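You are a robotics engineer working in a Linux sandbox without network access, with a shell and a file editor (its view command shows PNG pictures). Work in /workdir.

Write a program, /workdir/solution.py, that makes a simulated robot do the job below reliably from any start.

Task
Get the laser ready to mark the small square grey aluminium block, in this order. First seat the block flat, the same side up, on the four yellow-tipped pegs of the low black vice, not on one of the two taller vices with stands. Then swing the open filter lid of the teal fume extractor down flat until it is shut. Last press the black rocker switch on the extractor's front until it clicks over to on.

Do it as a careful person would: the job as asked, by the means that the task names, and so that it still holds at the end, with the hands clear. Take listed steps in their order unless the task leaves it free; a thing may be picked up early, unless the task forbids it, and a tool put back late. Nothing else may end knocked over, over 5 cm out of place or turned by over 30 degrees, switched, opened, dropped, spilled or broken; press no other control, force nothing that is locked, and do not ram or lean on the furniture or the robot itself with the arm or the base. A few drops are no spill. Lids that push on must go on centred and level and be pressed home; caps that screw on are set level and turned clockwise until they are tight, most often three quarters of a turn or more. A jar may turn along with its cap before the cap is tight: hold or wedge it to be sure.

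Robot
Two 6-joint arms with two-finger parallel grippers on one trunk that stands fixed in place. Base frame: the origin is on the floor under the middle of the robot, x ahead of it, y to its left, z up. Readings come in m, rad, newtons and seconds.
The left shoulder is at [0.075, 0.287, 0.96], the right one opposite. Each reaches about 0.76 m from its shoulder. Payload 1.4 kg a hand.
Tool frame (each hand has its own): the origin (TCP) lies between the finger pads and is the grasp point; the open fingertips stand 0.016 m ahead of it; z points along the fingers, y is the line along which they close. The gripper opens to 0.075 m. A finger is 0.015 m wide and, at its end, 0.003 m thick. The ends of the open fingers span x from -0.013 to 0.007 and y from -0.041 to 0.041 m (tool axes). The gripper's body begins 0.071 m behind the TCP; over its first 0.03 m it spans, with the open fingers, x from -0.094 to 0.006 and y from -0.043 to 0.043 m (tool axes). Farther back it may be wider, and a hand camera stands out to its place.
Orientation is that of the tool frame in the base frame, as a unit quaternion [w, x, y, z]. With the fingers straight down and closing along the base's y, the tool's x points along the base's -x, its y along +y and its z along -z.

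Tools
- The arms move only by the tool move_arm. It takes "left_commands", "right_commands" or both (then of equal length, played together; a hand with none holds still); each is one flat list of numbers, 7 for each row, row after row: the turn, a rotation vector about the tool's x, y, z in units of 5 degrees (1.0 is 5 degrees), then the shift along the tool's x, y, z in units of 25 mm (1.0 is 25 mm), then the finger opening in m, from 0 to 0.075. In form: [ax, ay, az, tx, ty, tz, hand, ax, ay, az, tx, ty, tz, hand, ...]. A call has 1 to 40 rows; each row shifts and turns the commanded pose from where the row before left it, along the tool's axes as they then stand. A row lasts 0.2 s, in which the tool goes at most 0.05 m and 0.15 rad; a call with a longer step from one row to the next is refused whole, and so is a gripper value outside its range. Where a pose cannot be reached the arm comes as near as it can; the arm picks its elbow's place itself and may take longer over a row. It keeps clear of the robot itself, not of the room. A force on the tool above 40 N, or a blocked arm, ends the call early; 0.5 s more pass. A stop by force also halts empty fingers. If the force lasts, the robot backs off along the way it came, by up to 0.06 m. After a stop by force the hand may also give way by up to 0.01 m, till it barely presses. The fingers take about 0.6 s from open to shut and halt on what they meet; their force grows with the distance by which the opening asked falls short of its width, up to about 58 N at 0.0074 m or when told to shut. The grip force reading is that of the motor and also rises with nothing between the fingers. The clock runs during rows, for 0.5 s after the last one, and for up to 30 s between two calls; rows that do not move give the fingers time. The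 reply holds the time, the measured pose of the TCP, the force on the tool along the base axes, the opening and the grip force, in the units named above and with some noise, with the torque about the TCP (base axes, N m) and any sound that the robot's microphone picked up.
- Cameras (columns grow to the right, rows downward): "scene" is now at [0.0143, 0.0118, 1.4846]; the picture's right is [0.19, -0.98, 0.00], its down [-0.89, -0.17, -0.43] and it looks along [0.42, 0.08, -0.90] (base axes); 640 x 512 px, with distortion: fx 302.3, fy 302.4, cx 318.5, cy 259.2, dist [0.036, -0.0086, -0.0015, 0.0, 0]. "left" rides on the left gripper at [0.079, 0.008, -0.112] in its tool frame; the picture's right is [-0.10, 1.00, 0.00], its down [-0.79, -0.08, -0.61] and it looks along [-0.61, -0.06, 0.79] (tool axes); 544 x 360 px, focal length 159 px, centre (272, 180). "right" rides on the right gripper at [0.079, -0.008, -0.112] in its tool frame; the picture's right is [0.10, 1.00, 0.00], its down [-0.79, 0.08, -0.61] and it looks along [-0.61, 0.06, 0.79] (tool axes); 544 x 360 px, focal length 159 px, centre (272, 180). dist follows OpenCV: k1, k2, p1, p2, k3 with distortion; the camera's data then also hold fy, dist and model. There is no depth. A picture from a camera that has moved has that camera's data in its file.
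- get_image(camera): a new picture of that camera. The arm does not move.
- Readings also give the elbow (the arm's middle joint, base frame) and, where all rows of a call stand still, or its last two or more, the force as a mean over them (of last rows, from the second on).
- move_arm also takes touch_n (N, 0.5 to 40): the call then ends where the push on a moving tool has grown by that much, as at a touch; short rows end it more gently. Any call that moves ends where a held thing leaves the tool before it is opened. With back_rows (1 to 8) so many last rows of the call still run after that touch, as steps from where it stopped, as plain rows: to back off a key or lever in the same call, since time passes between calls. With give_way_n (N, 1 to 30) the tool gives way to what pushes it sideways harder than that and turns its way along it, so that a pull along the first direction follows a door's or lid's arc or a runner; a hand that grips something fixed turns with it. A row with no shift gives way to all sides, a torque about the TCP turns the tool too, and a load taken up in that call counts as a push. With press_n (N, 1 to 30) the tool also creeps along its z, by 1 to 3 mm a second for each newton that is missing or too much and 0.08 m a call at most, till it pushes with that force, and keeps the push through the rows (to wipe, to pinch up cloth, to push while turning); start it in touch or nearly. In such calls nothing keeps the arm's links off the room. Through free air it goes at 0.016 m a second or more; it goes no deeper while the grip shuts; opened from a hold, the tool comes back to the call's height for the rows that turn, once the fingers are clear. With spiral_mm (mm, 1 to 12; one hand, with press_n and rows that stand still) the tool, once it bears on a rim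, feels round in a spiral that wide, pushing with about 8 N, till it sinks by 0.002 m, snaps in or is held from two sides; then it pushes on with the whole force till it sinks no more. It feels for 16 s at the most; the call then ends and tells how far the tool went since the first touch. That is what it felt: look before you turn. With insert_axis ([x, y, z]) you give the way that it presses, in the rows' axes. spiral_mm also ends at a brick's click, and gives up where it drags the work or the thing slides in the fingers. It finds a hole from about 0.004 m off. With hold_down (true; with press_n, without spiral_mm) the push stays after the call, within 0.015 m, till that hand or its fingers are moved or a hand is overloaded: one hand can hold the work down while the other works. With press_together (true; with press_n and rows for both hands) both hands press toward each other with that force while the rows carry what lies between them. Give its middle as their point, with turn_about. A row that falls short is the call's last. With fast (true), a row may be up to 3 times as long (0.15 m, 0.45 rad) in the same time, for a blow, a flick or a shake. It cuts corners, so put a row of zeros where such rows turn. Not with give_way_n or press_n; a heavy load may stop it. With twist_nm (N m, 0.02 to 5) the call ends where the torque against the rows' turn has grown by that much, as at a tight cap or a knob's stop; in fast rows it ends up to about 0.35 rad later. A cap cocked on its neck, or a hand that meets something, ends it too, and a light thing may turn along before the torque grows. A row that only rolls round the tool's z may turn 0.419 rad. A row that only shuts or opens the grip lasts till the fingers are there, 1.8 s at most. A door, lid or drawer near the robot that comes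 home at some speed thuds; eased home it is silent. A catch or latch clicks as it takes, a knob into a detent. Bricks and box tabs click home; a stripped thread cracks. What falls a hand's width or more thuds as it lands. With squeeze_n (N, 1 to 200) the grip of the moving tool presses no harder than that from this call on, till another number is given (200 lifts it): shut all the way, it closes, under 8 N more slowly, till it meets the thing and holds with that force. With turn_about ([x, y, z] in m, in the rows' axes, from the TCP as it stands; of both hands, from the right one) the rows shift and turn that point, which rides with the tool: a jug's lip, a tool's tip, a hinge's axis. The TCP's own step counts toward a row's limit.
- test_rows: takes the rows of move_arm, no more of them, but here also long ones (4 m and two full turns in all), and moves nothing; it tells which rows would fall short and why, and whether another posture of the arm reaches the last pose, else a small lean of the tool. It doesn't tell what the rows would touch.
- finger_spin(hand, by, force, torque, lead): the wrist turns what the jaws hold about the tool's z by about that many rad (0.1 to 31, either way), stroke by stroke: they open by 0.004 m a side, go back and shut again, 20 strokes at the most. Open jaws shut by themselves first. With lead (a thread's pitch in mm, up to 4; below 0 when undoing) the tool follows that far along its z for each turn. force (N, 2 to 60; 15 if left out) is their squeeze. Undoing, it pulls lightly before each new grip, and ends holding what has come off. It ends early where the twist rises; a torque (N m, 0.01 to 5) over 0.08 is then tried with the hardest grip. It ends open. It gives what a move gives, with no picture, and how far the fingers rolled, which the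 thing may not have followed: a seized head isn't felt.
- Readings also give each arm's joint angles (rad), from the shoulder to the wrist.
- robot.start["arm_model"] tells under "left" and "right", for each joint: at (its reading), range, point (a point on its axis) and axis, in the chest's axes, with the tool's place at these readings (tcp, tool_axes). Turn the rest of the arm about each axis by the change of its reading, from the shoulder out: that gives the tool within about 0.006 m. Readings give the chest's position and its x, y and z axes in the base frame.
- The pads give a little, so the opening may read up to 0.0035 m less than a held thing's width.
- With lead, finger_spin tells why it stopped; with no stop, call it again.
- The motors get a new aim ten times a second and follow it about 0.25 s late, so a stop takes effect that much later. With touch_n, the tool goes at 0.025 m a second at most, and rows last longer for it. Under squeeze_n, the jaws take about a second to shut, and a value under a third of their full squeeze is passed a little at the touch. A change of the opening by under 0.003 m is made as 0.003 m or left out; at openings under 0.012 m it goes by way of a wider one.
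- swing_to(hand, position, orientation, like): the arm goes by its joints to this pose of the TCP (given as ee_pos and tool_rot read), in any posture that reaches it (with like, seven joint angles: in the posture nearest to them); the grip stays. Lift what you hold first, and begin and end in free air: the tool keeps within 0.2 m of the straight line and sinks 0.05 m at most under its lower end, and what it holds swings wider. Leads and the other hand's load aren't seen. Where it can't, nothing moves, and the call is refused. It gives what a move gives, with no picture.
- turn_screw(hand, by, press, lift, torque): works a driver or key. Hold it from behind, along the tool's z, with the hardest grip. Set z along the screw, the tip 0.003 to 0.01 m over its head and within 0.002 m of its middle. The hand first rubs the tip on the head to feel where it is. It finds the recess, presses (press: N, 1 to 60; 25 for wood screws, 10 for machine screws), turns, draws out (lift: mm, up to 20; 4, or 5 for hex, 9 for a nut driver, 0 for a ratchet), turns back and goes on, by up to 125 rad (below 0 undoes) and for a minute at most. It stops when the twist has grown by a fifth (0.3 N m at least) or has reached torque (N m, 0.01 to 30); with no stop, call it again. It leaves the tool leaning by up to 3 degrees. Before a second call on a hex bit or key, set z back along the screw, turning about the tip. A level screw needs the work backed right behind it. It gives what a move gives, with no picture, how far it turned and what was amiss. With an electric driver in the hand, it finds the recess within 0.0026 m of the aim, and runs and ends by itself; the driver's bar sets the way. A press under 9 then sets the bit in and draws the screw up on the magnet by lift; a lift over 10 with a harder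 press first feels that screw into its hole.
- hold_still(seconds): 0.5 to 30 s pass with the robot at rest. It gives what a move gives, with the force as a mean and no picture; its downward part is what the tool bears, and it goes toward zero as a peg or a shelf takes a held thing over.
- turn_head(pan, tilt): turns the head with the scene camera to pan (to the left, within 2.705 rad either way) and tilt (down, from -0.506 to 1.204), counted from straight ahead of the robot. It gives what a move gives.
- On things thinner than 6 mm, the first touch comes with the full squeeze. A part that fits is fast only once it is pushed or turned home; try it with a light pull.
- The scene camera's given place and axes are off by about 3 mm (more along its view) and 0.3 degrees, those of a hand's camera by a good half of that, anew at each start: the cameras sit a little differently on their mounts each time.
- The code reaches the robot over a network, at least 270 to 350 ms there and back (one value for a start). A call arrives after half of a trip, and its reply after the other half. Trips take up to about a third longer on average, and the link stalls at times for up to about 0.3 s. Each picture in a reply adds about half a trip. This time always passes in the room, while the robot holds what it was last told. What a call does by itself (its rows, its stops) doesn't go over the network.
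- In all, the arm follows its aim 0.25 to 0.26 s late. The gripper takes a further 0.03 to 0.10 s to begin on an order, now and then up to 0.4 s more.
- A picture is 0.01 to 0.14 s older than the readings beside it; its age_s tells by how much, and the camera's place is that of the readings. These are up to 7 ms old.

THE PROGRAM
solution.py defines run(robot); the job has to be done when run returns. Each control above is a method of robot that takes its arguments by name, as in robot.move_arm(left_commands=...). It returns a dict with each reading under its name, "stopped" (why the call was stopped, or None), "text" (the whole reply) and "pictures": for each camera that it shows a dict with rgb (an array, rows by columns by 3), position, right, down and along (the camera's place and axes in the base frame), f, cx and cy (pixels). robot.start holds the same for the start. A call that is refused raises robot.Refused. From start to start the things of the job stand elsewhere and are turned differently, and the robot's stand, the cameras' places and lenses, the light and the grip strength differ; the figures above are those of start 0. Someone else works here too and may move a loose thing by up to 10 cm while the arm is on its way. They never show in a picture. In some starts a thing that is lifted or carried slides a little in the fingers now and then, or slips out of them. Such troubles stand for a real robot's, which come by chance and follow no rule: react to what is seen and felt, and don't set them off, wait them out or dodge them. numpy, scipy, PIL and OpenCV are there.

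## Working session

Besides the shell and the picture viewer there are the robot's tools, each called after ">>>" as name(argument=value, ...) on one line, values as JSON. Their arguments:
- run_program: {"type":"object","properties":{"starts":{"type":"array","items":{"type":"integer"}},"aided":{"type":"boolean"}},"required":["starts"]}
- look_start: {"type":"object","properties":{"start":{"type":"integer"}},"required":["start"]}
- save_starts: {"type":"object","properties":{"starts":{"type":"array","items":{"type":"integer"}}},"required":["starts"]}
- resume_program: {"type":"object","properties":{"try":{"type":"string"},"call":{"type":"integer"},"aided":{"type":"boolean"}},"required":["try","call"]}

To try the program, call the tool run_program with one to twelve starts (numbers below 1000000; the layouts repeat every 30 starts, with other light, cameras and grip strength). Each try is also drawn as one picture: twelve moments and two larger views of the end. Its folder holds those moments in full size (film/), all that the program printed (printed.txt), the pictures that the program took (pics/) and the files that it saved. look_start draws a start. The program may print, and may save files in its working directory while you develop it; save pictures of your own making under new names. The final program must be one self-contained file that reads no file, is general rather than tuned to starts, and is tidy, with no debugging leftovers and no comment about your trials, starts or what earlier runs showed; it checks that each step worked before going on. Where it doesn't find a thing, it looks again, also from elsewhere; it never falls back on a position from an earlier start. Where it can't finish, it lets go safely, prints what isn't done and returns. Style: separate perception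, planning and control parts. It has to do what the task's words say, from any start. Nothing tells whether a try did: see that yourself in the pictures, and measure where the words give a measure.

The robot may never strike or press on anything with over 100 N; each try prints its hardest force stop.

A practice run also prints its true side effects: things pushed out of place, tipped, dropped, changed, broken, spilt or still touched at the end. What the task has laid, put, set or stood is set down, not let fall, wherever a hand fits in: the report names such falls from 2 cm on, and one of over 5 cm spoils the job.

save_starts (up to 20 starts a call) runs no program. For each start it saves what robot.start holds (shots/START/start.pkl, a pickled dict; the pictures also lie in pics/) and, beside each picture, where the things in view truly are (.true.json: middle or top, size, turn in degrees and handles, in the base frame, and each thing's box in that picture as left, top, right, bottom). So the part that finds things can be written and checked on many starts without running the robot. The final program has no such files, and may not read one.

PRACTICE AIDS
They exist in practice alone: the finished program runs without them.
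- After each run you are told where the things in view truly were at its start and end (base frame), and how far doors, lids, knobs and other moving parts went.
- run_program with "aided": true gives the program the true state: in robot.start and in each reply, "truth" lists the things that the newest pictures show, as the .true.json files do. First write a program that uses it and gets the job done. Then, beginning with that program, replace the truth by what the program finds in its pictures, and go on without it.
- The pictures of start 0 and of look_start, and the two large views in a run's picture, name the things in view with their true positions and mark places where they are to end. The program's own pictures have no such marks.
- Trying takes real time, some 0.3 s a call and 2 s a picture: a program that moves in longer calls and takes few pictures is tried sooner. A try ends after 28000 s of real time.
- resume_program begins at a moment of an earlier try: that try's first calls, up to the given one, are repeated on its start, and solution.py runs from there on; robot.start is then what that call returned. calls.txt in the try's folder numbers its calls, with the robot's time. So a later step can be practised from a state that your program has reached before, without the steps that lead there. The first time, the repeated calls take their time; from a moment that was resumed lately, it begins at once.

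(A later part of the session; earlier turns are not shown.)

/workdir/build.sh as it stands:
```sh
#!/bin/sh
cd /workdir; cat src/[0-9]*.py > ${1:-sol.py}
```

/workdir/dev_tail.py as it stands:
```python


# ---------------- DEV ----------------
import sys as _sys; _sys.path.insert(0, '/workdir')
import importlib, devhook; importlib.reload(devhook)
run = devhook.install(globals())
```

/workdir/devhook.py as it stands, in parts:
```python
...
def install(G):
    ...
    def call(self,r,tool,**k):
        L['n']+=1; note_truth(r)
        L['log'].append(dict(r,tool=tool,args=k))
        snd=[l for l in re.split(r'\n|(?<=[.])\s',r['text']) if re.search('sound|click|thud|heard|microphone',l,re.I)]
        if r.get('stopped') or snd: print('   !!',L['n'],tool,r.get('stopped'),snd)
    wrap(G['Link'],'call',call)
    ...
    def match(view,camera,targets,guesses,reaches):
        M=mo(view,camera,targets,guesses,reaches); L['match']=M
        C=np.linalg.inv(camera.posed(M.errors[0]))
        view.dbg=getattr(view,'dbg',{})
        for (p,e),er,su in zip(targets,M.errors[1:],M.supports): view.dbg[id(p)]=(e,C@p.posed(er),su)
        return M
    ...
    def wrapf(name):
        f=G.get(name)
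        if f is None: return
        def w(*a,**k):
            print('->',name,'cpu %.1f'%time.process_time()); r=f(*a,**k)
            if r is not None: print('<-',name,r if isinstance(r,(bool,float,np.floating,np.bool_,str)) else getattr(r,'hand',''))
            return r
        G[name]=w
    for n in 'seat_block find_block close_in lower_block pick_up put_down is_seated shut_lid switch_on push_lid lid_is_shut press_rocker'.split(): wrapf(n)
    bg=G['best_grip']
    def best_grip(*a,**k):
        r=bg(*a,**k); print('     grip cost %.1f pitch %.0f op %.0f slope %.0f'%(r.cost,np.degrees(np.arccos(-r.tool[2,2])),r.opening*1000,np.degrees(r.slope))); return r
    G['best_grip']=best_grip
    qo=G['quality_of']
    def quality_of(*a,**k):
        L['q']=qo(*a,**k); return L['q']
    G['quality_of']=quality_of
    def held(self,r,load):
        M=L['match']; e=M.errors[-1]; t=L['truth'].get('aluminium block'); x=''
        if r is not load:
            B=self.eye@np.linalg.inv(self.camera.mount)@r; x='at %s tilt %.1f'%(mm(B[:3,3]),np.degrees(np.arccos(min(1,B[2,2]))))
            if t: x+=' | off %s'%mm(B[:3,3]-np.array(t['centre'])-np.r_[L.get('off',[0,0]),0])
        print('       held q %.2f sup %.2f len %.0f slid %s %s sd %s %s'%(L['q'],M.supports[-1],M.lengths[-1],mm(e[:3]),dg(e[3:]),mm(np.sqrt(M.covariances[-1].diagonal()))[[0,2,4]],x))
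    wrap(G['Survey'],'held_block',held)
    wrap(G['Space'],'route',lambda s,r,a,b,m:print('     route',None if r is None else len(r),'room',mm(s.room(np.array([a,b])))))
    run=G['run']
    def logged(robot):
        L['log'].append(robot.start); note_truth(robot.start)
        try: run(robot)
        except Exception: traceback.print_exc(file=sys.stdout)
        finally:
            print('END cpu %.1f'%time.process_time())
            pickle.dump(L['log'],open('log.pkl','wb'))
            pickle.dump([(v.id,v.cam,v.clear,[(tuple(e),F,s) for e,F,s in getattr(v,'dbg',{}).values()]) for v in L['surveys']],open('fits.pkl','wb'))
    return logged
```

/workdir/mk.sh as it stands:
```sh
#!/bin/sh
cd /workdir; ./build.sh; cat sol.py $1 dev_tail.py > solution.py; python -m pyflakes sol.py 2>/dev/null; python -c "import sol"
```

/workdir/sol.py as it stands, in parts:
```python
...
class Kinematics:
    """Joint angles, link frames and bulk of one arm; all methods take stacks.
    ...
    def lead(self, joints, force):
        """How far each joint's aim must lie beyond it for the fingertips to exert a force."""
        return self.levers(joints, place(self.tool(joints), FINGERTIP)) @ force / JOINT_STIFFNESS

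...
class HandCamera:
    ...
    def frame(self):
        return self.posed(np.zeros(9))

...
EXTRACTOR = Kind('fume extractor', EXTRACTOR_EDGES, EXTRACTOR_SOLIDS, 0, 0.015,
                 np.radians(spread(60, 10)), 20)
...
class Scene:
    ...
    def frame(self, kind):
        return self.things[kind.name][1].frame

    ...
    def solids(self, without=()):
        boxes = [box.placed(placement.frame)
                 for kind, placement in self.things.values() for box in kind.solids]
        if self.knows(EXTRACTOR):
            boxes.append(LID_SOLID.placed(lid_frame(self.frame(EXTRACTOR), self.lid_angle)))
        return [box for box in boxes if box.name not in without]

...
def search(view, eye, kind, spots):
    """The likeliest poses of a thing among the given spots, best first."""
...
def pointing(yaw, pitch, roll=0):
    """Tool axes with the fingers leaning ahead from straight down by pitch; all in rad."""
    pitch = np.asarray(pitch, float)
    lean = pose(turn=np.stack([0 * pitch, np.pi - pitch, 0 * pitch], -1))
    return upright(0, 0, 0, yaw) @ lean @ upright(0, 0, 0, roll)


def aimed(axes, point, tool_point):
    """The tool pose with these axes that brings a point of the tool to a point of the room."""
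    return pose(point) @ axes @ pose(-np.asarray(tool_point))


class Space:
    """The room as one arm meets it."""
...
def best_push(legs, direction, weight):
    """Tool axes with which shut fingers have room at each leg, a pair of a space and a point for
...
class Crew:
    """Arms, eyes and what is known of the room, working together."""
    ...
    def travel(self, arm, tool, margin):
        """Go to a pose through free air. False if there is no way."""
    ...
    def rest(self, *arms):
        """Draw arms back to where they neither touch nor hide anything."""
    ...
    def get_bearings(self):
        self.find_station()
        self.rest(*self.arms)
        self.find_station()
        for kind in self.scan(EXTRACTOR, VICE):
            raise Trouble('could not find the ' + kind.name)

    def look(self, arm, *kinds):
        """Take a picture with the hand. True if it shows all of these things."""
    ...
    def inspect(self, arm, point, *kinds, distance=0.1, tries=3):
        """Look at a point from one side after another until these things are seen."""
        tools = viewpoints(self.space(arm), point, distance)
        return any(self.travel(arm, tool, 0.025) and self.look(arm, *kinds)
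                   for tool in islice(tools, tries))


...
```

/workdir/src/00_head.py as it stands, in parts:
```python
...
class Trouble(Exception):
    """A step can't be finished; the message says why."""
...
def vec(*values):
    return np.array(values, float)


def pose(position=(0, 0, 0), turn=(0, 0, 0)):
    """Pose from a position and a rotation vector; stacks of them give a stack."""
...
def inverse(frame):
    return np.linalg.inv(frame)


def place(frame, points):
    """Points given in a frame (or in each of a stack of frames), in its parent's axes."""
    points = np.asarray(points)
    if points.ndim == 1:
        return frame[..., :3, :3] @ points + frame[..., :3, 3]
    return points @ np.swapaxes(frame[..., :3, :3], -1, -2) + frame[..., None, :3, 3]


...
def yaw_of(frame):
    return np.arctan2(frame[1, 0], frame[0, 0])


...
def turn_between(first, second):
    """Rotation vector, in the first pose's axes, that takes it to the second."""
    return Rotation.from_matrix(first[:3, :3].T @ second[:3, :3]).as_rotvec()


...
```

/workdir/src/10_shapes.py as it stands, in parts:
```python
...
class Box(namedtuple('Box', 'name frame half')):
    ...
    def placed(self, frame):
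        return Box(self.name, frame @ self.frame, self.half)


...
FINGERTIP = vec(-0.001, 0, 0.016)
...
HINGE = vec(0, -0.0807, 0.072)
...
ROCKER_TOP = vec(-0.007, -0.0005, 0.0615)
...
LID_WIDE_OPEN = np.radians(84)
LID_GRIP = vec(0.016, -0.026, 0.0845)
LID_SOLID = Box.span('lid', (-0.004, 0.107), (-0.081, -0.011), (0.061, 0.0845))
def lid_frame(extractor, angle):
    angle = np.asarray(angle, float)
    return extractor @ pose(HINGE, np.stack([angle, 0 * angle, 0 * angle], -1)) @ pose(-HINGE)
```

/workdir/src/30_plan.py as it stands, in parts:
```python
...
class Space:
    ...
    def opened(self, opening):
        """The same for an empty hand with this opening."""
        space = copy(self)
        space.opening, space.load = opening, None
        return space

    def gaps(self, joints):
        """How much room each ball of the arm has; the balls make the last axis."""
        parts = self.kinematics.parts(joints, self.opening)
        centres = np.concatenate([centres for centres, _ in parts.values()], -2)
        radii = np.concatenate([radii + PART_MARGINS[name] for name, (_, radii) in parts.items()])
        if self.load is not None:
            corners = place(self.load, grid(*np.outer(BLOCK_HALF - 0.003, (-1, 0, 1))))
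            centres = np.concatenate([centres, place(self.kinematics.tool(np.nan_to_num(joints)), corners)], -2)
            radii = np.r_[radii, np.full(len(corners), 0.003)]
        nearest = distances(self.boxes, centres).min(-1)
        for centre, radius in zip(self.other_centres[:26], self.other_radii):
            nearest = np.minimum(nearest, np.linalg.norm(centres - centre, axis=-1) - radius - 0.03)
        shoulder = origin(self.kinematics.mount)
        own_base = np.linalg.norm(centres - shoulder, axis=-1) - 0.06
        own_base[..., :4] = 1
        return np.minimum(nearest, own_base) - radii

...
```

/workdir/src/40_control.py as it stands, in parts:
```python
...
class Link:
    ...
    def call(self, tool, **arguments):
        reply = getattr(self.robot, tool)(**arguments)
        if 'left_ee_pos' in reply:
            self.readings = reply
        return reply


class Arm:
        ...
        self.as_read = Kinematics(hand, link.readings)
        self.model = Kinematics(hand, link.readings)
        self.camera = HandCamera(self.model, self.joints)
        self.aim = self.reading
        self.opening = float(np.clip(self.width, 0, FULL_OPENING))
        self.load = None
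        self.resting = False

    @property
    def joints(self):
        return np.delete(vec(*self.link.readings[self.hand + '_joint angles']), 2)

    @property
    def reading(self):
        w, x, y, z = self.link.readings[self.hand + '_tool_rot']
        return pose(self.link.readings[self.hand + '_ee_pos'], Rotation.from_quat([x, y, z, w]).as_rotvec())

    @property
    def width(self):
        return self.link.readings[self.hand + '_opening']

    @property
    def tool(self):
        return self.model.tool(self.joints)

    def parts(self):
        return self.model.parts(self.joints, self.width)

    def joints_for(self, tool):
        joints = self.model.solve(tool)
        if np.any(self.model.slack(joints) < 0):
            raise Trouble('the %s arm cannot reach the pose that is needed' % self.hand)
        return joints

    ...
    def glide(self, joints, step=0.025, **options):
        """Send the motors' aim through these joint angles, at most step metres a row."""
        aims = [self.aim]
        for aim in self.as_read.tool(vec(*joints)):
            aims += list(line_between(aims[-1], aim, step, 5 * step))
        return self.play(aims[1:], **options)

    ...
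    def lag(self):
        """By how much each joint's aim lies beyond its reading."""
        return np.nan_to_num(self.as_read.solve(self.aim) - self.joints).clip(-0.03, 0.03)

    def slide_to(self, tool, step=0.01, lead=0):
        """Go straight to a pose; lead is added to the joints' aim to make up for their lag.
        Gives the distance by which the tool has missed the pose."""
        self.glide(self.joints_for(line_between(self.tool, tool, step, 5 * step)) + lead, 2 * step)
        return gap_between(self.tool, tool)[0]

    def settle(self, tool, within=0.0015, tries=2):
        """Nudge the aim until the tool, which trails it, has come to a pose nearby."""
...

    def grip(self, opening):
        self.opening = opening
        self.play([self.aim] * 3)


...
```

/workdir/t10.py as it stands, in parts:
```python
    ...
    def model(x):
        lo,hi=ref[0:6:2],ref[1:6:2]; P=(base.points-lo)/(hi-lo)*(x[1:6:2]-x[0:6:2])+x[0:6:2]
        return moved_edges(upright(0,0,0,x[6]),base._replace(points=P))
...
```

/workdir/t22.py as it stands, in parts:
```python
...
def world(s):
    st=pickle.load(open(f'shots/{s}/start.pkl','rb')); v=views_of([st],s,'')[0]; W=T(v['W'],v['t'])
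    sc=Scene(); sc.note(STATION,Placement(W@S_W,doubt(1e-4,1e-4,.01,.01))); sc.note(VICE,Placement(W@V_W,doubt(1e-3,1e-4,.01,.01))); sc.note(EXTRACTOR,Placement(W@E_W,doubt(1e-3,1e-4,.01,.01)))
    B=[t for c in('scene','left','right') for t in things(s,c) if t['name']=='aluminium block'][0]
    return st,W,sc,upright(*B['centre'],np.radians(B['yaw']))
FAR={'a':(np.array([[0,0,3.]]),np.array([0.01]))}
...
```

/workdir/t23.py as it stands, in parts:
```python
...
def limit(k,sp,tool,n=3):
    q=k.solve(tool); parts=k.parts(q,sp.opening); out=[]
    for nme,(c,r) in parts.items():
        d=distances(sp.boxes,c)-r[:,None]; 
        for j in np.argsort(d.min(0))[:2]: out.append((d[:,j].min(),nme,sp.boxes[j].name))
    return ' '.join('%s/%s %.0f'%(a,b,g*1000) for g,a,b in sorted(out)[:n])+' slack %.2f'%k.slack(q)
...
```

```bash
cd /workdir; sed -i 's/LID_GRIP = vec(0.016, -0.026, 0.0845)/LID_GRIP = vec(0.012, -0.023, 0.0845)/' src/10_shapes.py; ./build.sh; cat > t31.py <<'E'
from t23 import *
import sys,time
def show(ax,W):
    a=(inverse(W)@ax)[:3,:3]; z=a[:,2]; yaw=np.arctan2(z[1],z[0]); pitch=np.arccos(-z[2]); r=turn_between(pointing(yaw,pitch),inverse(W)@ax)
    return 'y%4.0f p%3.0f r%4.0f'%tuple(np.degrees([yaw,pitch,r[2]]))
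for s in map(int,sys.argv[1:]):
    st,W,sc,B=world(s); E=sc.frame(EXTRACTOR)
    for h in('right','left')[:1]:
        k=Kinematics(h,st); t=time.time()
        for angles,w in(([81,60,40],0),([45,20,0],20),([0],40)):
            legs=[]
            for a in np.radians(angles):
                sc.lid_angle=a; legs.append((Space(k,sc.solids(),yaw_of(W),FAR,0.,None),place(lid_frame(E,a),LID_GRIP+(0,0,0.01))))
            p=best_push(legs,vec(0,0,-1),w)
            print(s,h,angles,'lid %.1f'%p.cost,show(p.axes,W),'|',' | '.join(limit(k,sp,aimed(p.axes,pt,FINGERTIP),3) for sp,pt in legs[::2]) if np.isfinite(p.cost) else '')
E
python t31.py 0 1 14 28 15 9; python - <<'E'
from t22 import *
for s in range(30):
    st,W,sc,B=world(s); k=Kinematics('right',st); print(s,(inverse(W)@k.mount)[:2,3]*1000,round(np.degrees(yaw_of(inverse(W)))),end=' | ')
E
```

```text
0 right [81, 60, 40] lid 3.1 y  12 p 73 r -24 | finger/lid 5 thumb/lid 7 thumb/control box 8 slack 0.56 | finger/lid 5 thumb/lid 7 palm/hood 25 slack 0.56
0 right [45, 20, 0] lid 8.8 y -23 p 42 r  44 | finger/lid 4 thumb/lid 4 thumb/control box 8 slack 0.79 | palm/hood 4 palm/hood 5 thumb/extractor 6 slack 0.72
0 right [0] lid 4.2 y -16 p 25 r  20 | palm/hose 4 palm/hood 4 thumb/extractor 7 slack 0.89
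1 right [81, 60, 40] lid 3.1 y  13 p 74 r -24 | finger/lid 5 thumb/lid 7 thumb/control box 8 slack 0.63 | finger/lid 5 thumb/lid 7 palm/hood 26 slack 0.62
1 right [45, 20, 0] lid 8.8 y -23 p 42 r  44 | finger/lid 4 thumb/lid 4 thumb/control box 8 slack 0.81 | palm/hood 4 palm/hood 5 thumb/extractor 6 slack 0.75
1 right [0] lid 4.0 y -15 p 23 r  16 | palm/hose 3 palm/hood 4 thumb/extractor 7 slack 0.67
14 right [81, 60, 40] lid 6.1 y -16 p 37 r -41 | finger/lid 4 thumb/lid 6 palm/control box 11 slack 0.48 | palm/hood 4 finger/lid 7 thumb/lid 9 slack 0.51
14 right [45, 20, 0] lid 9.1 y -23 p 41 r  43 | finger/lid 4 thumb/lid 4 thumb/control box 9 slack 0.37 | palm/hood 4 palm/hood 4 thumb/extractor 6 slack 0.31
14 right [0] lid 3.4 y -12 p 23 r  15 | palm/hose 5 palm/hood 5 thumb/extractor 7 slack 0.67
28 right [81, 60, 40] lid 3.9 y  15 p 72 r -25 | finger/lid 6 thumb/control box 6 thumb/lid 7 slack 0.30 | finger/lid 6 thumb/lid 7 wrist/key strap 20 slack 0.18
28 right [45, 20, 0] lid 13.1 y -27 p 45 r  45 | thumb/lid 3 finger/lid 3 wrist/key strap 6 slack 0.48 | palm/hood 0 palm/hood 2 thumb/extractor 6 slack 0.39
28 right [0] lid 2.6 y -55 p 12 r  47 | thumb/extractor 9 finger/extractor 9 thumb/lid 9 slack 0.54
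15 right [81, 60, 40] lid 3.1 y  12 p 73 r -24 | finger/lid 5 thumb/lid 7 thumb/control box 8 slack 0.56 | finger/lid 5 thumb/lid 7 palm/hood 26 slack 0.54
15 right [45, 20, 0] lid 8.9 y -23 p 42 r  44 | finger/lid 4 thumb/lid 4 thumb/control box 8 slack 0.89 | palm/hood 4 palm/hood 5 thumb/extractor 6 slack 0.82
15 right [0] lid 3.5 y -13 p 23 r  15 | palm/hood 5 palm/hose 5 thumb/extractor 7 slack 0.89
9 right [81, 60, 40] lid 3.1 y  13 p 74 r -24 | finger/lid 5 thumb/lid 7 thumb/control box 8 slack 0.64 | finger/lid 5 thumb/lid 7 palm/hood 26 slack 0.61
9 right [45, 20, 0] lid 8.9 y -23 p 42 r  44 | finger/lid 4 thumb/lid 4 thumb/control box 8 slack 0.90 | palm/hood 4 palm/hood 5 thumb/extractor 6 slack 0.84
9 right [0] lid 3.4 y -12 p 23 r  15 | palm/hose 5 palm/hood 5 thumb/extractor 7 slack 0.71
0 [  59.8 -300.2] 0 | 1 [   9.9 -300. ] 0 | 2 [  10. -300.] 0 | 3 [  60.1 -249.9] 0 | 4 [   9.9 -349.9] 0 | 5 [  60.1 -249.9] 0 | 6 [   9.7 -300. ] 0 | 7 [  60.1 -250. ] 0 | 8 [  60.  -299.9] 0 | 9 [  10. -250.] 0 | 10 [ 110. -250.] 0 | 11 [  59.9 -300. ] 0 | 12 [   9.9 -350. ] 0 | 13 [  10. -250.] 0 | 14 [ 254.5 -220.1] 45 | 15 [  60.  -249.9] 0 | 16 [  59.9 -350.1] 0 | 17 [  60.1 -300.2] 0 | 18 [ 109.8 -250. ] 0 | 19 [  60. -300.] 0 | 20 [  10.  -299.9] 0 | 21 [  59.9 -300. ] 0 | 22 [  59.9 -350. ] 0 | 23 [  10.2 -299.8] 0 | 24 [  60.1 -300.1] 0 | 25 [  10.  -299.9] 0 | 26 [  10. -350.] 0 | 27 [  10.1 -350.1] 0 | 28 [ 205.  -119.7] 45 | 29 [  10. -250.] 0 | 
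```

```bash
cd /workdir; grep -h '!!' runs/*/printed.txt | cut -c1-300 | head; python - <<'E'
import pickle,glob
log=pickle.load(open('/workdir/runs/010_start1/log.pkl','rb'))
r=log[43]; print(r.keys()); print(r['text'][:1500])
for f in glob.glob('/workdir/runs/*/log.pkl'):
    for r in pickle.load(open(f,'rb')):
        ks=set(r)-set(log[43])-set(log[0])
        if ks: print(f,ks)
E
```

```text
dict_keys(['stopped', 'text', 'time_s', 'left_ee_pos', 'left_tool_rot', 'left_ft_force', 'left_mean force', 'left_torque', 'left_opening', 'left_finger_force', 'left_joint angles', 'left_elbow', 'right_ee_pos', 'right_tool_rot', 'right_ft_force', 'right_mean force', 'right_torque', 'right_opening', 'right_finger_force', 'right_joint angles', 'right_elbow', "left joints allow a turn about the tool's z of", 'chest position', 'chest axes', 'head pan, tilt', 'truth', 'pictures', 'tool', 'args'])
time_s: 63.7
left_ee_pos: [0.4681, 0.2191, 0.8753]
left_tool_rot: [0.384, -0.015, 0.923, 0.004]
left_ft_force: [-1.2, -0.2, 1.6]
left_mean force: [-2.27, -0.09, 1.71]
left_torque: [-0.03, -0.01, 0.01]
left_opening: 0.0562
left_finger_force: 0.1
left_joint angles: [0.253, 0.197, 0.0, 2.211, -0.035, 1.77, 0.206]
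left_elbow: [0.1301, 0.2819, 1.2189]
right_ee_pos: [0.3335, -0.2513, 1.0589]
right_tool_rot: [0.211, -0.084, 0.974, 0.018]
right_ft_force: [1.2, 0.9, 1.3]
right_mean force: [1.2, 0.68, 1.07]
right_torque: [-0.02, 0.0, -0.04]
right_opening: 0.0749
right_finger_force: 0.1
right_joint angles: [0.176, -0.159, 0.0, 1.667, 1.208, 1.573, 0.003]
right_elbow: [0.0381, -0.3041, 1.2212]
left joints allow a turn about the tool's z of: [2.269, -1.92]
chest position: [-0.0001, -0.0, 0.96]
chest axes: [[1.0, 0.0, 0.0], [0.0, 1.0, 0.0], [0.0, 0.0, 1.0]]
head pan, tilt: [0.099, 0.902]
/workdir/runs/008_start0/log.pkl {'taken'}
/workdir/runs/008_start0/log.pkl {"right joints allow a turn about the tool's z of"}
/workdir/runs/008_start0/log.pkl {'taken'}
/workdir/runs/008_start0/log.pkl {'taken'}
/workdir/runs/008_start0/log.pkl {'taken'}
/workdir/runs/008_start0/log.pkl {'taken'}
/workdir/runs/008_start0/log.pkl {'taken'}
/workdir/runs/008_start0/log.pkl {'taken'}
/workdir/runs/008_start0/log.pkl {'taken'}
/workdir/runs/008_start0/log.pkl {'taken'}
/workdir/runs/008_start0/log.pkl {'taken'}
/workdir/runs/008_start0/log.pkl {'the left forearm leant on something, up to 7 N'}
/workdir/runs/008_start0/log.pkl {'the left forearm leant on something, up to 8 N'}
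/workdir/runs/008_start0/log.pkl {'the left forearm leant on something, up to 13 N'}
/workdir/runs/008_start0/log.pkl {'the left forearm leant on something, up to 14 N'}
/workdir/runs/008_start0/log.pkl {'taken'}
/workdir/runs/008_start0/log.pkl {'the left forearm leant on something, up to 18 N'}
/workdir/runs/008_start0/log.pkl {'taken'}
/workdir/runs/008_start0/log.pkl {'the left forearm leant on something, up to 17 N'}
/workdir/runs/008_start0/log.pkl {'the left forearm leant on something, up to 17 N'}
/workdir/runs/008_start0/log.pkl {'taken'}
/workdir/runs/008_start0/log.pkl {'taken'}
/workdir/runs/008_start0/log.pkl {'taken'}
/workdir/runs/008_start0/log.pkl {'taken'}
/workdir/runs/009_start1/log.pkl {'taken'}
/workdir/runs/009_start1/log.pkl {"right joints allow a turn about the tool's z of"}
/workdir/runs/009_start1/log.pkl {'taken'}
/workdir/runs/009_start1/log.pkl {'taken'}
/workdir/runs/009_start1/log.pkl {'taken'}
/workdir/runs/009_start1/log.pkl {'taken'}
/workdir/runs/009_start1/log.pkl {'taken'}
/workdir/runs/009_start1/log.pkl {'taken'}
/workdir/runs/009_start1/log.pkl {'taken'}
/workdir/runs/009_start1/log.pkl {'taken'}
/workdir/runs/009_start1/log.pkl {'taken'}
/workdir/runs/009_start1/log.pkl {'taken'}
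/workdir/runs/009_start1/log.pkl {'taken'}
/workdir/runs/009_start1/log.pkl {'taken'}
/workdir/runs/009_start1/log.pkl {'taken'}
/workdir/runs/009_start1/log.pkl {'taken'}
/workdir/runs/009_start1/log.pkl {'taken'}
/workdir/runs/009_start1/log.pkl {'taken'}
/workdir/runs/009_start1/log.pkl {'taken'}
/workdir/runs/009_start1/log.pkl {'taken'}
/workdir/runs/009_start1/log.pkl {'taken'}
/workdir/runs/007_start0/log.pkl {'taken'}
/workdir/runs/007_start0/log.pkl {"right joints allow a turn about the tool's z of"}
/workdir/runs/007_start0/log.pkl {'taken'}
/workdir/runs/007_start0/log.pkl {'taken'}
/workdir/runs/007_start0/log.pkl {'taken'}
/workdir/runs/007_start0/log.pkl {'taken'}
/workdir/runs/007_start0/log.pkl {'taken'}
/workdir/runs/007_start0/log.pkl {'taken'}
/workdir/runs/007_start0/log.pkl {'taken'}
/workdir/runs/007_start0/log.pkl {'taken'}
/workdir/runs/007_start0/log.pkl {'taken'}
/workdir/runs/007_start0/log.pkl {'taken'}
/workdir/runs/007_start0/log.pkl {'taken'}
/workdir/runs/007_start0/log.pkl {'taken'}
/workdir/runs/007_start0/log.pkl {'taken'}
/workdir/runs/006_start15/log.pkl {'tag', "right joints allow a turn about the tool's z of"}
/workdir/runs/006_start15/log.pkl {'tag'}
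/workdir/runs/006_start15/log.pkl {'tag'}
/workdir/runs/006_start15/log.pkl {'tag', 'taken'}
/workdir/runs/006_start15/log.pkl {'tag'}
/workdir/runs/006_start15/log.pkl {'tag', 'taken'}
/workdir/runs/006_start15/log.pkl {'tag'}
/workdir/runs/006_start15/log.pkl {'tag', 'taken'}
/workdir/runs/006_start15/log.pkl {'tag'}
/workdir/runs/006_start15/log.pkl {'tag', 'taken'}
/workdir/runs/006_start15/log.pkl {'tag'}
/workdir/runs/006_start15/log.pkl {'tag'}
/workdir/runs/006_start15/log.pkl {'tag', 'taken'}
/workdir/runs/006_start15/log.pkl {'tag'}
/workdir/runs/006_start15/log.pkl {'tag', 'taken'}
/workdir/runs/006_start15/log.pkl {'tag'}
/workdir/runs/006_start15/log.pkl {'tag', 'taken'}
/workdir/runs/006_start15/log.pkl {'tag'}
/workdir/runs/006_start15/log.pkl {'tag', 'taken'}
/workdir/runs/006_start15/log.pkl {'tag'}
/workdir/runs/006_start15/log.pkl {'tag', 'taken'}
/workdir/runs/006_start15/log.pkl {'tag'}
/workdir/runs/006_start15/log.pkl {'tag', 'taken'}
/workdir/runs/006_start15/log.pkl {'tag'}
/workdir/runs/006_start15/log.pkl {'tag', 'taken'}
/workdir/runs/006_start15/log.pkl {'tag'}
/workdir/runs/006_start15/log.pkl {'tag', 'taken'}
/workdir/runs/006_start15/log.pkl {'tag'}
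/workdir/runs/006_start15/log.pkl {'tag', 'taken'}
/workdir/runs/006_start15/log.pkl {'tag'}
/workdir/runs/006_start15/log.pkl {'tag', 'taken'}
/workdir/runs/006_start15/log.pkl {'tag'}
/workdir/runs/006_start15/log.pkl {'tag', 'taken'}
/workdir/runs/006_start15/log.pkl {'tag'}
/workdir/runs/006_start15/log.pkl {'tag', 'taken'}
/workdir/runs/006_start15/log.pkl {'tag'}
/workdir/runs/006_start15/log.pkl {'tag', 'taken'}
/workdir/runs/006_start15/log.pkl {'tag'}
/workdir/runs/006_start15/log.pkl {'tag', 'taken'}
/workdir/runs/006_start15/log.pkl {'the left forearm leant on something, up to 5 N', 'tag'}
/workdir/runs/006_start15/log.pkl {'tag', 'taken'}
/workdir/runs/006_start15/log.pkl {'tag'}
/workdir/runs/006_start15/log.pkl {'tag', 'taken'}
/workdir/runs/006_start15/log.pkl {'tag'}
/workdir/runs/006_start15/log.pkl {'tag', 'taken'}
/workdir/runs/006_start15/log.pkl {'tag'}
/workdir/runs/006_start15/log.pkl {'tag', 'taken'}
/workdir/runs/006_start15/log.pkl {'tag'}
/workdir/runs/006_start15/log.pkl {'tag', 'taken'}
/workdir/runs/006_start15/log.pkl {'tag', 'the left forearm leant on something, up to 6 N'}
/workdir/runs/006_start15/log.pkl {'tag', 'taken'}
/workdir/runs/006_start15/log.pkl {'tag'}
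/workdir/runs/006_start15/log.pkl {'tag', 'taken'}
/workdir/runs/006_start15/log.pkl {'tag', 'the left forearm leant on something, up to 27 N'}
/workdir/runs/006_start15/log.pkl {'tag', 'taken'}
/workdir/runs/006_start15/log.pkl {'stopped in row 2 (left hand)', 'stops so far', 'the left forearm leant on something, up to 42 N', 'tag', 'hardest press of base, trunk or arm so far'}
/workdir/runs/006_start15/log.pkl {'tag', 'taken'}
/workdir/runs/006_start15/log.pkl {'the left forearm leant on something, up to 7 N', 'stops so far', 'hardest press of base, trunk or arm so far', 'tag'}
/workdir/runs/006_start15/log.pkl {'tag', 'taken'}
/workdir/runs/006_start15/log.pkl {'tag', 'stops so far', 'hardest press of base, trunk or arm so far'}
/workdir/runs/006_start15/log.pkl {'tag', 'stops so far', 'hardest press of base, trunk or arm so far', "right joints allow a turn about the tool's z of"}
/workdir/runs/006_start15/log.pkl {'tag', 'taken'}
/workdir/runs/006_start15/log.pkl {'tag', 'stops so far', 'hardest press of base, trunk or arm so far', "right joints allow a turn about the tool's z of"}
/workdir/runs/006_start15/log.pkl {'tag', 'taken'}
/workdir/runs/006_start15/log.pkl {'tag', 'stops so far', 'hardest press of base, trunk or arm so far', "right joints allow a turn about the tool's z of"}
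/workdir/runs/006_start15/log.pkl {'tag', 'taken'}
/workdir/runs/006_start15/log.pkl {'tag', 'stops so far', 'hardest press of base, trunk or arm so far', "right joints allow a turn about the tool's z of"}
/workdir/runs/006_start15/log.pkl {'tag', 'taken'}
/workdir/runs/006_start15/log.pkl {'tag', 'stops so far', 'hardest press of base, trunk or arm so far', "right joints allow a turn about the tool's z of"}
/workdir/runs/006_start15/log.pkl {'tag', 'taken'}
/workdir/runs/006_start15/log.pkl {'tag', 'stops so far', 'hardest press of base, trunk or arm so far', "right joints allow a turn about the tool's z of"}
/workdir/runs/006_start15/log.pkl {'tag', 'taken'}
/workdir/runs/006_start15/log.pkl {'tag', 'stops so far', 'hardest press of base, trunk or arm so far', "right joints allow a turn about the tool's z of"}
/workdir/runs/006_start15/log.pkl {'tag', 'taken'}
/workdir/runs/006_start15/log.pkl {'tag', 'stops so far', 'hardest press of base, trunk or arm so far', "right joints allow a turn about the tool's z of"}
/workdir/runs/006_start15/log.pkl {'tag', 'taken'}
/workdir/runs/006_start15/log.pkl {'tag', 'stops so far', 'hardest press of base, trunk or arm so far', "right joints allow a turn about the tool's z of"}
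/workdir/runs/006_start15/log.pkl {'tag', 'taken'}
/workdir/runs/006_start15/log.pkl {'tag', 'stops so far', 'hardest press of base, trunk or arm so far', "right joints allow a turn about the tool's z of"}
/workdir/runs/006_start15/log.pkl {'tag', 'taken'}
/workdir/runs/006_start15/log.pkl {'tag', 'stops so far', 'hardest press of base, trunk or arm so far', "right joints allow a turn about the tool's z of"}
/workdir/runs/006_start15/log.pkl {'tag', 'taken'}
/workdir/runs/006_start15/log.pkl {'tag', 'stops so far', 'hardest press of base, trunk or arm so far', "right joints allow a turn about the tool's z of"}
/workdir/runs/006_start15/log.pkl {'tag', 'taken'}
/workdir/runs/006_start15/log.pkl {'tag', 'stops so far', 'hardest press of base, trunk or arm so far', "right joints allow a turn about the tool's z of"}
/workdir/runs/006_start15/log.pkl {'tag', 'taken'}
/workdir/runs/006_start15/log.pkl {'tag', 'stops so far', 'hardest press of base, trunk or arm so far', "right joints allow a turn about the tool's z of"}
/workdir/runs/006_start15/log.pkl {'tag', 'taken'}
/workdir/runs/006_start15/log.pkl {'tag', 'stops so far', 'hardest press of base, trunk or arm so far', "right joints allow a turn about the tool's z of"}
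/workdir/runs/006_start15/log.pkl {'tag', 'taken'}
/workdir/runs/006_start15/log.pkl {'tag', 'stops so far', 'hardest press of base, trunk or arm so far', "right joints allow a turn about the tool's z of"}
/workdir/runs/006_start15/log.pkl {'tag', 'taken'}
/workdir/runs/006_start15/log.pkl {'tag', 'stops so far', 'hardest press of base, trunk or arm so far', "right joints allow a turn about the tool's z of"}
/workdir/runs/006_start15/log.pkl {'tag', 'taken'}
/workdir/runs/006_start15/log.pkl {'tag', 'stops so far', 'hardest press of base, trunk or arm so far', "right joints allow a turn about the tool's z of"}
/workdir/runs/006_start15/log.pkl {'tag', 'taken'}
/workdir/runs/006_start15/log.pkl {'tag', 'stops so far', 'hardest press of base, trunk or arm so far', "right joints allow a turn about the tool's z of"}
/workdir/runs/006_start15/log.pkl {'tag', 'taken'}
/workdir/runs/006_start15/log.pkl {'tag', 'stops so far', 'hardest press of base, trunk or arm so far', "right joints allow a turn about the tool's z of"}
/workdir/runs/006_start15/log.pkl {'tag', 'taken'}
/workdir/runs/006_start15/log.pkl {'tag', 'stops so far', 'hardest press of base, trunk or arm so far', "right joints allow a turn about the tool's z of"}
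/workdir/runs/006_start15/log.pkl {'tag', 'taken'}
/workdir/runs/006_start15/log.pkl {'tag', 'stops so far', 'hardest press of base, trunk or arm so far', "right joints allow a turn about the tool's z of"}
/workdir/runs/006_start15/log.pkl {'tag', 'taken'}
/workdir/runs/006_start15/log.pkl {'tag', 'stops so far', 'hardest press of base, trunk or arm so far', "right joints allow a turn about the tool's z of"}
/workdir/runs/006_start15/log.pkl {'tag', 'taken'}
/workdir/runs/004_start0/log.pkl {'tag', "right joints allow a turn about the tool's z of"}
/workdir/runs/004_start0/log.pkl {'tag'}
/workdir/runs/004_start0/log.pkl {'tag'}
/workdir/runs/004_start0/log.pkl {'tag', 'taken'}
/workdir/runs/004_start0/log.pkl {'tag'}
/workdir/runs/004_start0/log.pkl {'tag'}
/workdir/runs/004_start0/log.pkl {'stopped in row 2 (left hand)', 'stops so far', 'tag', 'the left forearm leant on something, up to 13 N'}
/workdir/runs/004_start0/log.pkl {'tag', 'stops so far'}
/workdir/runs/004_start0/log.pkl {'tag', 'stops so far'}
/workdir/runs/004_start0/log.pkl {'tag', 'stops so far'}
/workdir/runs/004_start0/log.pkl {'tag', 'stops so far', "right joints allow a turn about the tool's z of"}
/workdir/runs/004_start0/log.pkl {'tag', 'stops so far', "right joints allow a turn about the tool's z of"}
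/workdir/runs/004_start0/log.pkl {'tag', 'stops so far', "right joints allow a turn about the tool's z of"}
/workdir/runs/004_start0/log.pkl {'tag', 'stops so far', "right joints allow a turn about the tool's z of"}
/workdir/runs/010_start1/log.pkl {'taken'}
/workdir/runs/010_start1/log.pkl {"right joints allow a turn about the tool's z of"}
/workdir/runs/010_start1/log.pkl {'taken'}
/workdir/runs/010_start1/log.pkl {'taken'}
/workdir/runs/010_start1/log.pkl {'taken'}
/workdir/runs/010_start1/log.pkl {'taken'}
/workdir/runs/010_start1/log.pkl {'taken'}
/workdir/runs/010_start1/log.pkl {'taken'}
/workdir/runs/010_start1/log.pkl {'taken'}
/workdir/runs/010_start1/log.pkl {'taken'}
/workdir/runs/010_start1/log.pkl {'taken'}
/workdir/runs/010_start1/log.pkl {'taken'}
/workdir/runs/010_start1/log.pkl {'taken'}
/workdir/runs/010_start1/log.pkl {'taken'}
/workdir/runs/010_start1/log.pkl {'taken'}
/workdir/runs/010_start1/log.pkl {'taken'}
/workdir/runs/005_start0/log.pkl {'tag', "right joints allow a turn about the tool's z of"}
/workdir/runs/005_start0/log.pkl {'tag'}
/workdir/runs/005_start0/log.pkl {'tag'}
/workdir/runs/005_start0/log.pkl {'tag', 'taken'}
/workdir/runs/005_start0/log.pkl {'tag'}
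/workdir/runs/005_start0/log.pkl {'tag', 'taken'}
/workdir/runs/005_start0/log.pkl {'tag'}
/workdir/runs/005_start0/log.pkl {'tag', 'taken'}
/workdir/runs/005_start0/log.pkl {'tag'}
/workdir/runs/005_start0/log.pkl {'tag', 'taken'}
/workdir/runs/005_start0/log.pkl {'tag'}
/workdir/runs/005_start0/log.pkl {'tag', 'taken'}
/workdir/runs/005_start0/log.pkl {'tag'}
/workdir/runs/005_start0/log.pkl {'tag', 'taken'}
/workdir/runs/005_start0/log.pkl {'tag', 'taken'}
/workdir/runs/005_start0/log.pkl {'tag'}
/workdir/runs/005_start0/log.pkl {'tag', 'taken'}
/workdir/runs/005_start0/log.pkl {'tag'}
/workdir/runs/005_start0/log.pkl {'tag', 'taken'}
/workdir/runs/005_start0/log.pkl {'tag', 'taken'}
/workdir/runs/005_start0/log.pkl {'tag'}
/workdir/runs/005_start0/log.pkl {'tag', 'taken'}
/workdir/runs/005_start0/log.pkl {'tag'}
/workdir/runs/005_start0/log.pkl {'tag', "right joints allow a turn about the tool's z of"}
/workdir/runs/005_start0/log.pkl {'tag', 'taken'}
/workdir/runs/005_start0/log.pkl {'tag', "right joints allow a turn about the tool's z of"}
/workdir/runs/005_start0/log.pkl {'tag', 'taken'}
/workdir/runs/005_start0/log.pkl {'tag', "right joints allow a turn about the tool's z of"}
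/workdir/runs/005_start0/log.pkl {'tag', 'taken'}
/workdir/runs/005_start0/log.pkl {'tag', "right joints allow a turn about the tool's z of"}
/workdir/runs/005_start0/log.pkl {'tag', 'taken'}
/workdir/runs/005_start0/log.pkl {'tag', 'taken'}
/workdir/runs/005_start0/log.pkl {'tag', "right joints allow a turn about the tool's z of"}
/workdir/runs/005_start0/log.pkl {'tag', 'taken'}
/workdir/runs/005_start0/log.pkl {'tag', 'taken'}
/workdir/runs/005_start0/log.pkl {'tag', "right joints allow a turn about the tool's z of"}
/workdir/runs/005_start0/log.pkl {'tag', 'taken'}
/workdir/runs/005_start0/log.pkl {'tag', 'taken'}
/workdir/runs/005_start0/log.pkl {'tag', "right joints allow a turn about the tool's z of"}
/workdir/runs/005_start0/log.pkl {'tag', 'taken'}
```

```bash
cd /workdir; python - <<'E'
p='/workdir/devhook.py'; s=open(p).read()
s=s.replace("""snd=[l for l in re.split(r'\\n|(?<=[.])\\s',r['text']) if re.search('sound|click|thud|heard|microphone',l,re.I)]""",
"""snd=[l[:200] for l in r['text'].split('\\n') if l.strip() and not re.match(r'(left|right)[_ ]|time_s|chest |head pan|taken|stops so far|hardest press|truth',l)] if tool!='get_image' else []
        if tool=='get_image' and L.get('showtruth'): print('       truth',[(t['name'][10:],t['now']) for t in r.get('truth') or [] if t['name'].startswith('extractor')])""")
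s=s.replace("    run=G['run']\n","    G['DEV']=L\n    run=G['run']\n")
s=s.replace("shut_lid switch_on push_lid lid_is_shut press_rocker","shut_lid switch_on swing_lid press_lid press_rocker let_go")
open(p,'w').write(s)
p='/workdir/src/30_plan.py'; s=open(p).read()
s=s.replace('''    def gaps(self, joints):''','''    def beside(self, box):
        """The same with one more thing in it."""
        space = copy(self)
        space.boxes = self.boxes + [box]
        return space

    def gaps(self, joints):''')
open(p,'w').write(s)
p='/workdir/src/40_control.py'; s=open(p).read()
s=s.replace('''    def grip(self, opening):''','''    def push(self, tool, force):
        """Aim so far beyond a pose that the fingertips, if held up there, exert this force."""
        goal = self.joints_for(tool)
        self.glide([goal + self.model.lead(goal, force)] * 2, 0.005)

    def grip(self, opening):''')
s=s.replace('''    def parts(self):
        return self.model.parts''','''    @property
    def tip(self):
        return place(self.tool, FINGERTIP)

    def parts(self):
        return self.model.parts''')
open(p,'w').write(s)
E
cat > x_lid.py <<'E'

mm=lambda v:np.round(np.asarray(v)*1000,1)
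def snap(crew,arm):
    crew.link.call('get_image',camera=arm.hand)
def lid_point(E,angle,off): return place(lid_frame(E,angle),LID_GRIP+(0,0,off))
def approach(crew,arm,tool):
    arm.opening=0
    if not crew.travel(arm,tool@pose((0,0,-0.06)),0.012): raise Trouble('no way')
    crew.look(arm,EXTRACTOR)
def run(robot):
    DEV['showtruth']=True
    crew=Crew(robot); crew.get_bearings(); sc=crew.scene; arm=crew.arms[1]
    E=sc.frame(EXTRACTOR)
    crew.inspect(arm,place(E,(0,-0.04,0.07)),EXTRACTOR,distance=0.12)
    sc.lid_angle=np.radians(81)
    for end,w in((np.radians(25),0),(0,30)):
        E=sc.frame(EXTRACTOR); sp=crew.space(arm,'lid').opened(0)
        legs=[(sp.beside(LID_SOLID.placed(lid_frame(E,a))),lid_point(E,a,0.01)) for a in np.linspace(sc.lid_angle,end,3)]
        P=best_push(legs,vec(0,0,-1),w); print('push cost',P.cost)
        approach(crew,arm,aimed(P.axes,legs[0][1],FINGERTIP))
        E=sc.frame(EXTRACTOR); t=aimed(P.axes,lid_point(E,sc.lid_angle,0.01),FINGERTIP)
        arm.slide_to(t@pose((0,0,-0.03))); arm.settle(t@pose((0,0,-0.03))); crew.look(arm,EXTRACTOR); arm.slide_to(t,0.006,arm.lag())
        def now():
            _,y,z=place(inverse(E),arm.tip)-HINGE; _,y0,z0=LID_GRIP+(0,0,0.003)-HINGE
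            return np.arctan2(z,y)-np.arctan2(z0,y0),np.hypot(y,z)
        force=0
        for _ in range(16):
            a,r=now(); print('   angle %.1f r %.1f force %.1f'%(np.degrees(a),r*1000,force))
            if a<end+np.radians(6): break
            goal=max(a-np.radians(15),end)
            arm.push(aimed(P.axes,lid_point(E,goal,0.003),FINGERTIP),-force*lid_frame(E,goal)[:3,2]); snap(crew,arm)
            if now()[0]>(a+goal)/2: force+=1.5
        t=aimed(P.axes,lid_point(E,end,0.002),FINGERTIP)
        if end==0:
            for f in (2,4,7,10,14,18,22):
                arm.push(t,vec(0,0,-f)); print('   press',f,mm(place(inverse(E),arm.tip))); snap(crew,arm)
                if 'click' in crew.link.readings['text']: break
        arm.push(t,vec(0,0,0))
        sc.lid_angle=end
        arm.slide_to(aimed(P.axes,lid_point(E,end,0.015),FINGERTIP)@pose((0,0,-0.06))); crew.look(arm,EXTRACTOR)
    arm.opening=0.075
    crew.inspect(arm,place(E,(0,-0.04,0.07)),EXTRACTOR,distance=0.12)
    E=sc.frame(EXTRACTOR); sp=crew.space(arm).opened(0)
    P=best_push([(sp,place(E,ROCKER_TOP-(0.004,0,0)))],E[:3,0],40); print('push cost',P.cost)
    approach(crew,arm,aimed(P.axes,place(E,ROCKER_TOP),FINGERTIP))
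    for back in(0.03,0.01):
        t=aimed(P.axes,place(sc.frame(EXTRACTOR),ROCKER_TOP),FINGERTIP)@pose((0,0,-back))
        arm.slide_to(t,0.006); arm.settle(t); crew.look(arm,EXTRACTOR)
    E=sc.frame(EXTRACTOR); t=aimed(P.axes,place(E,ROCKER_TOP),FINGERTIP); arm.settle(t@pose((0,0,-0.01)),0.001,3); arm.slide_to(t,0.004,arm.lag())
    for f in (0,2,4,7,10,14,18,22,26):
        arm.push(t,E[:3,0]*f); print('   press',f,mm(place(inverse(E),arm.tip))); snap(crew,arm)
        if 'click' in crew.link.readings['text']: break
    arm.push(t,vec(0,0,0)); arm.slide_to(t@pose((0,0,-0.03))); crew.look(arm,EXTRACTOR);arm.slide_to(t@pose((0,0,-0.06))); crew.look(arm,EXTRACTOR)
    crew.rest(arm)
E
./mk.sh x_lid.py
```

```text
(no output)
```

>>> run_program(starts=[0], aided=true)

```text
start 0: the program ran to its end; ended at 148 s after 91 calls; force stops 0; side effects: none; picture: runs/011_start0/film.png
truly, at the start (base frame, m): aluminium block middle [0.358, 0.334, 0.76], turned 75.0 degrees; flat peg vice pegs top [0.42, 0.224, 0.824], turned -90.0 degrees; extractor filter lid middle [0.57, -0.251, 0.854], turned to 80.0 degrees (shut 0.0, open 88.0); extractor switch middle [0.526, -0.163, 0.804], turned to -12.0 degrees (shut -12.0, open 12.0); lens cap middle [0.472, 0.129, 1.09], turned -90.0 degrees; flat peg vice screw middle [0.42, 0.177, 0.802], turned to 0.0 degrees (shut 0.0, open 360.0); key strap middle [0.494, -0.297, 1.098]; flat peg vice jaw middle [0.42, 0.204, 0.811], slid to -0.0 (shut -0.018, open 0.002); mouse menu button middle [0.433, -0.154, 0.775], slid to -0.0 (shut 0.0, open 0.001); mouse click button middle [0.436, -0.177, 0.775], slid to -0.0 (shut 0.0, open 0.001); flat peg vice middle [0.42, 0.222, 0.811], turned -90.0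 degrees; laser key middle [0.472, -0.35, 1.113], turned to -0.0 degrees (shut 0.0, open 90.0); wireless mouse middle [0.453, -0.164, 0.767], turned -83.0 degrees; wooden stick middle [0.439, -0.082, 0.753], turned -90.0 degrees; long hex key middle [0.454, -0.097, 0.752], turned -90.0 degrees; white backing tile middle [0.492, 0.156, 0.78], turned -90.0 degrees
truly, at the end (base frame, m): aluminium block middle [0.358, 0.334, 0.76], turned 75.0 degrees; flat peg vice pegs top [0.42, 0.224, 0.824], turned -90.0 degrees; extractor filter lid middle [0.588, -0.22, 0.831], turned to -0.0 degrees (shut 0.0, open 88.0); extractor switch middle [0.54, -0.166, 0.804], turned to -12.0 degrees (shut -12.0, open 12.0); key strap middle [0.494, -0.297, 1.098]; tray side clamp middle [0.491, 0.309, 0.976], slid to 0.0 (shut 0.0, open 0.064); laser key middle [0.472, -0.35, 1.113], turned to -0.0 degrees (shut 0.0, open 90.0); emergency stop middle [0.469, -0.405, 1.116], slid to 0.0 (shut 0.0, open 0.007); mouse click button middle [0.436, -0.177, 0.775], slid to -0.0 (shut 0.0, open 0.001); laptop tray middle [0.532, 0.512, 0.985], turned to -0.0 degrees (shut 0.0, open 40.0); mouse menu button middle [0.433, -0.154, 0.775], slid to -0.0 (shut 0.0, open 0.001); wireless mouse middle [0.453, -0.164, 0.767], turned -83.0 degrees; spare key middle [0.531, -0.312, 1.174], turned -91.0 degrees; laser source button middle [0.485, -0.464, 1.117], slid to -0.0 (shut 0.0, open 0.003); lens locker door middle [0.456, 0.517, 0.827], turned to 0.0 degrees (shut 0.0, open 100.0); lens cap middle [0.472, 0.129, 1.09], turned -90.0 degrees
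truly, parts that move: extractor filter lid turns from 0 (shut) to 88 (open) degrees: 80 at the start, -0 to 80 on the way, -0 at the end; extractor switch turns from -12 (shut) to 12 (open) degrees: -12 at the start, -12 to -11.7 on the way, -12 at the end; flat peg vice screw turns from 0 (shut) to 360 (open) degrees: 0 at the start, 0 to 0 on the way, 0 at the end; flat peg vice jaw slides from -18 (shut) to 2 (open) mm: -0 at the start, -0 to -0 on the way, -0 at the end; mouse menu button slides from 0 (shut) to 1 (open) mm: -0 at the start, -0 to -0 on the way, -0 at the end; mouse click button slides from 0 (shut) to 1 (open) mm: -0 at the start, -0 to -0 on the way, -0 at the end; laser key turns from 0 (shut) to 90 (open) degrees: -0 at the start, -0 to -0 on the way, -0 at the end; tray side clamp slides from 0 (shut) to 64 (open) mm: 0 at the start, 0 to 0 on the way, 0 at the end
-164.3  825.3] lag [-3.7  2.6 -4.3] [ 0.9  0.4 -0.7] F [-3.0, 0.4, -0.2] w 0.0/41N
   press 4 [-1.5 -2.3 70.1]
       truth [('filter lid', -0.0), ('switch', -11.8), ('hose', -0.0)]
  74 r rows 4 tool [ 519.2 -165.4  825.8] lag [ -9.8   5.  -14.2] [ 2.8  0.9 -2.1] F [-5.0, 0.8, 2.1] w 0.0/41N
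   press 7 [-1.  -3.4 70.6]
       truth [('filter lid', -0.0), ('switch', -11.8), ('hose', -0.0)]
  76 r rows 4 tool [ 519.3 -165.9  825.8] lag [-15.3   8.1 -23.9] [ 4.5  1.3 -3.3] F [-8.2, -0.2, 0.8] w 0.0/41N
   press 10 [-0.9 -3.9 70.7]
       truth [('filter lid', -0.0), ('switch', -11.9), ('hose', -0.0)]
  78 r rows 5 tool [ 524.2 -167.3  830.1] lag [-18.3  11.1 -34. ] [ 6.3  1.8 -4.5] F [-9.7, 0.3, 0.9] w 0.0/41N
   press 14 [ 4.2 -5.  75.1]
       truth [('filter lid', -0.0), ('switch', -11.9), ('hose', -0.0)]
  80 r rows 5 tool [ 532.5 -171.8  842. ] lag [-16.6  12.3 -35.5] [ 6.3  2.  -4.7] F [-8.2, 1.2, -4.3] w 0.0/41N
   press 18 [13.  -9.1 87.7]
       truth [('filter lid', -0.0), ('switch', -12.0), ('hose', -0.0)]
  82 r rows 5 tool [ 552.  -185.1  873.8] lag [ -3.9   4.6 -17. ] [ 2.2  0.3 -2.1] F [-0.9, 0.6, -3.4] w 0.0/41N
   press 22 [ 33.8 -21.5 121. ]
       truth [('filter lid', -0.0), ('switch', -12.0), ('hose', -0.0)]
  84 r rows 5 tool [ 558.9 -192.7  894.9] lag [ -3.    3.  -10.5] [ 1.3  0.3 -1.3] F [0.2, 1.0, -3.6] w 0.0/40N
   press 26 [ 41.4 -29.  143. ]
       truth [('filter lid', -0.0), ('switch', -12.0), ('hose', -0.0)]
  86 r rows 23 tool [ 517.3 -162.8  822.7] lag [ 3.5 -0.2  5.8] [-1.  -0.2  0.7] F [0.7, 0.0, 2.5] w 0.0/41N
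  87 r rows 4 tool [ 485.3 -157.8  821.8] lag [-0.   0.8 -5.5] [ 0.8 -0.  -0.4] F [2.0, 1.4, -4.8] w 0.0/41N
       truth [('filter lid', -0.0), ('switch', -12.0), ('hose', -0.0)]
  88 PIC hand oriented True sup [0.83 0.69] len [26. 19.] corr [-2.4 -0.3 -3.6] [-0.  -0.2 -0.5]
       ok  fume extractor q 0.69 sup 0.70 len 20 at [ 537.8 -165.3  750.1] yaw -5.9 tilt 0.1 | off [-11.2   3.7] 
  89 r rows 4 tool [ 457.6 -155.2  833.1] lag [ 0.4  0.4 -4.7] [ 0.4 -0.1 -0.7] F [2.4, 1.4, -4.1] w 0.0/41N
       truth [('filter lid', -0.0), ('switch', -12.0), ('hose', -0.0)]
  90 PIC hand oriented True sup [0.59 0.76] len [54. 22.] corr [-0.9  0.8  0.4] [0.  0.  0.1]
       ok  fume extractor q 0.76 sup 0.76 len 22 at [ 538.9 -164.6  750.1] yaw -5.0 tilt 0.1 | off [-10.1   4.3] 
     route 3 room [13.  50.8]
  91 r rows 28 tool [ 335.  -251.4  995.4] lag [-0.2  0.3 -4.2] [0.6 0.5 0. ] F [0.2, 0.5, -2.8] w 0.0/41N
END cpu 13.3
```

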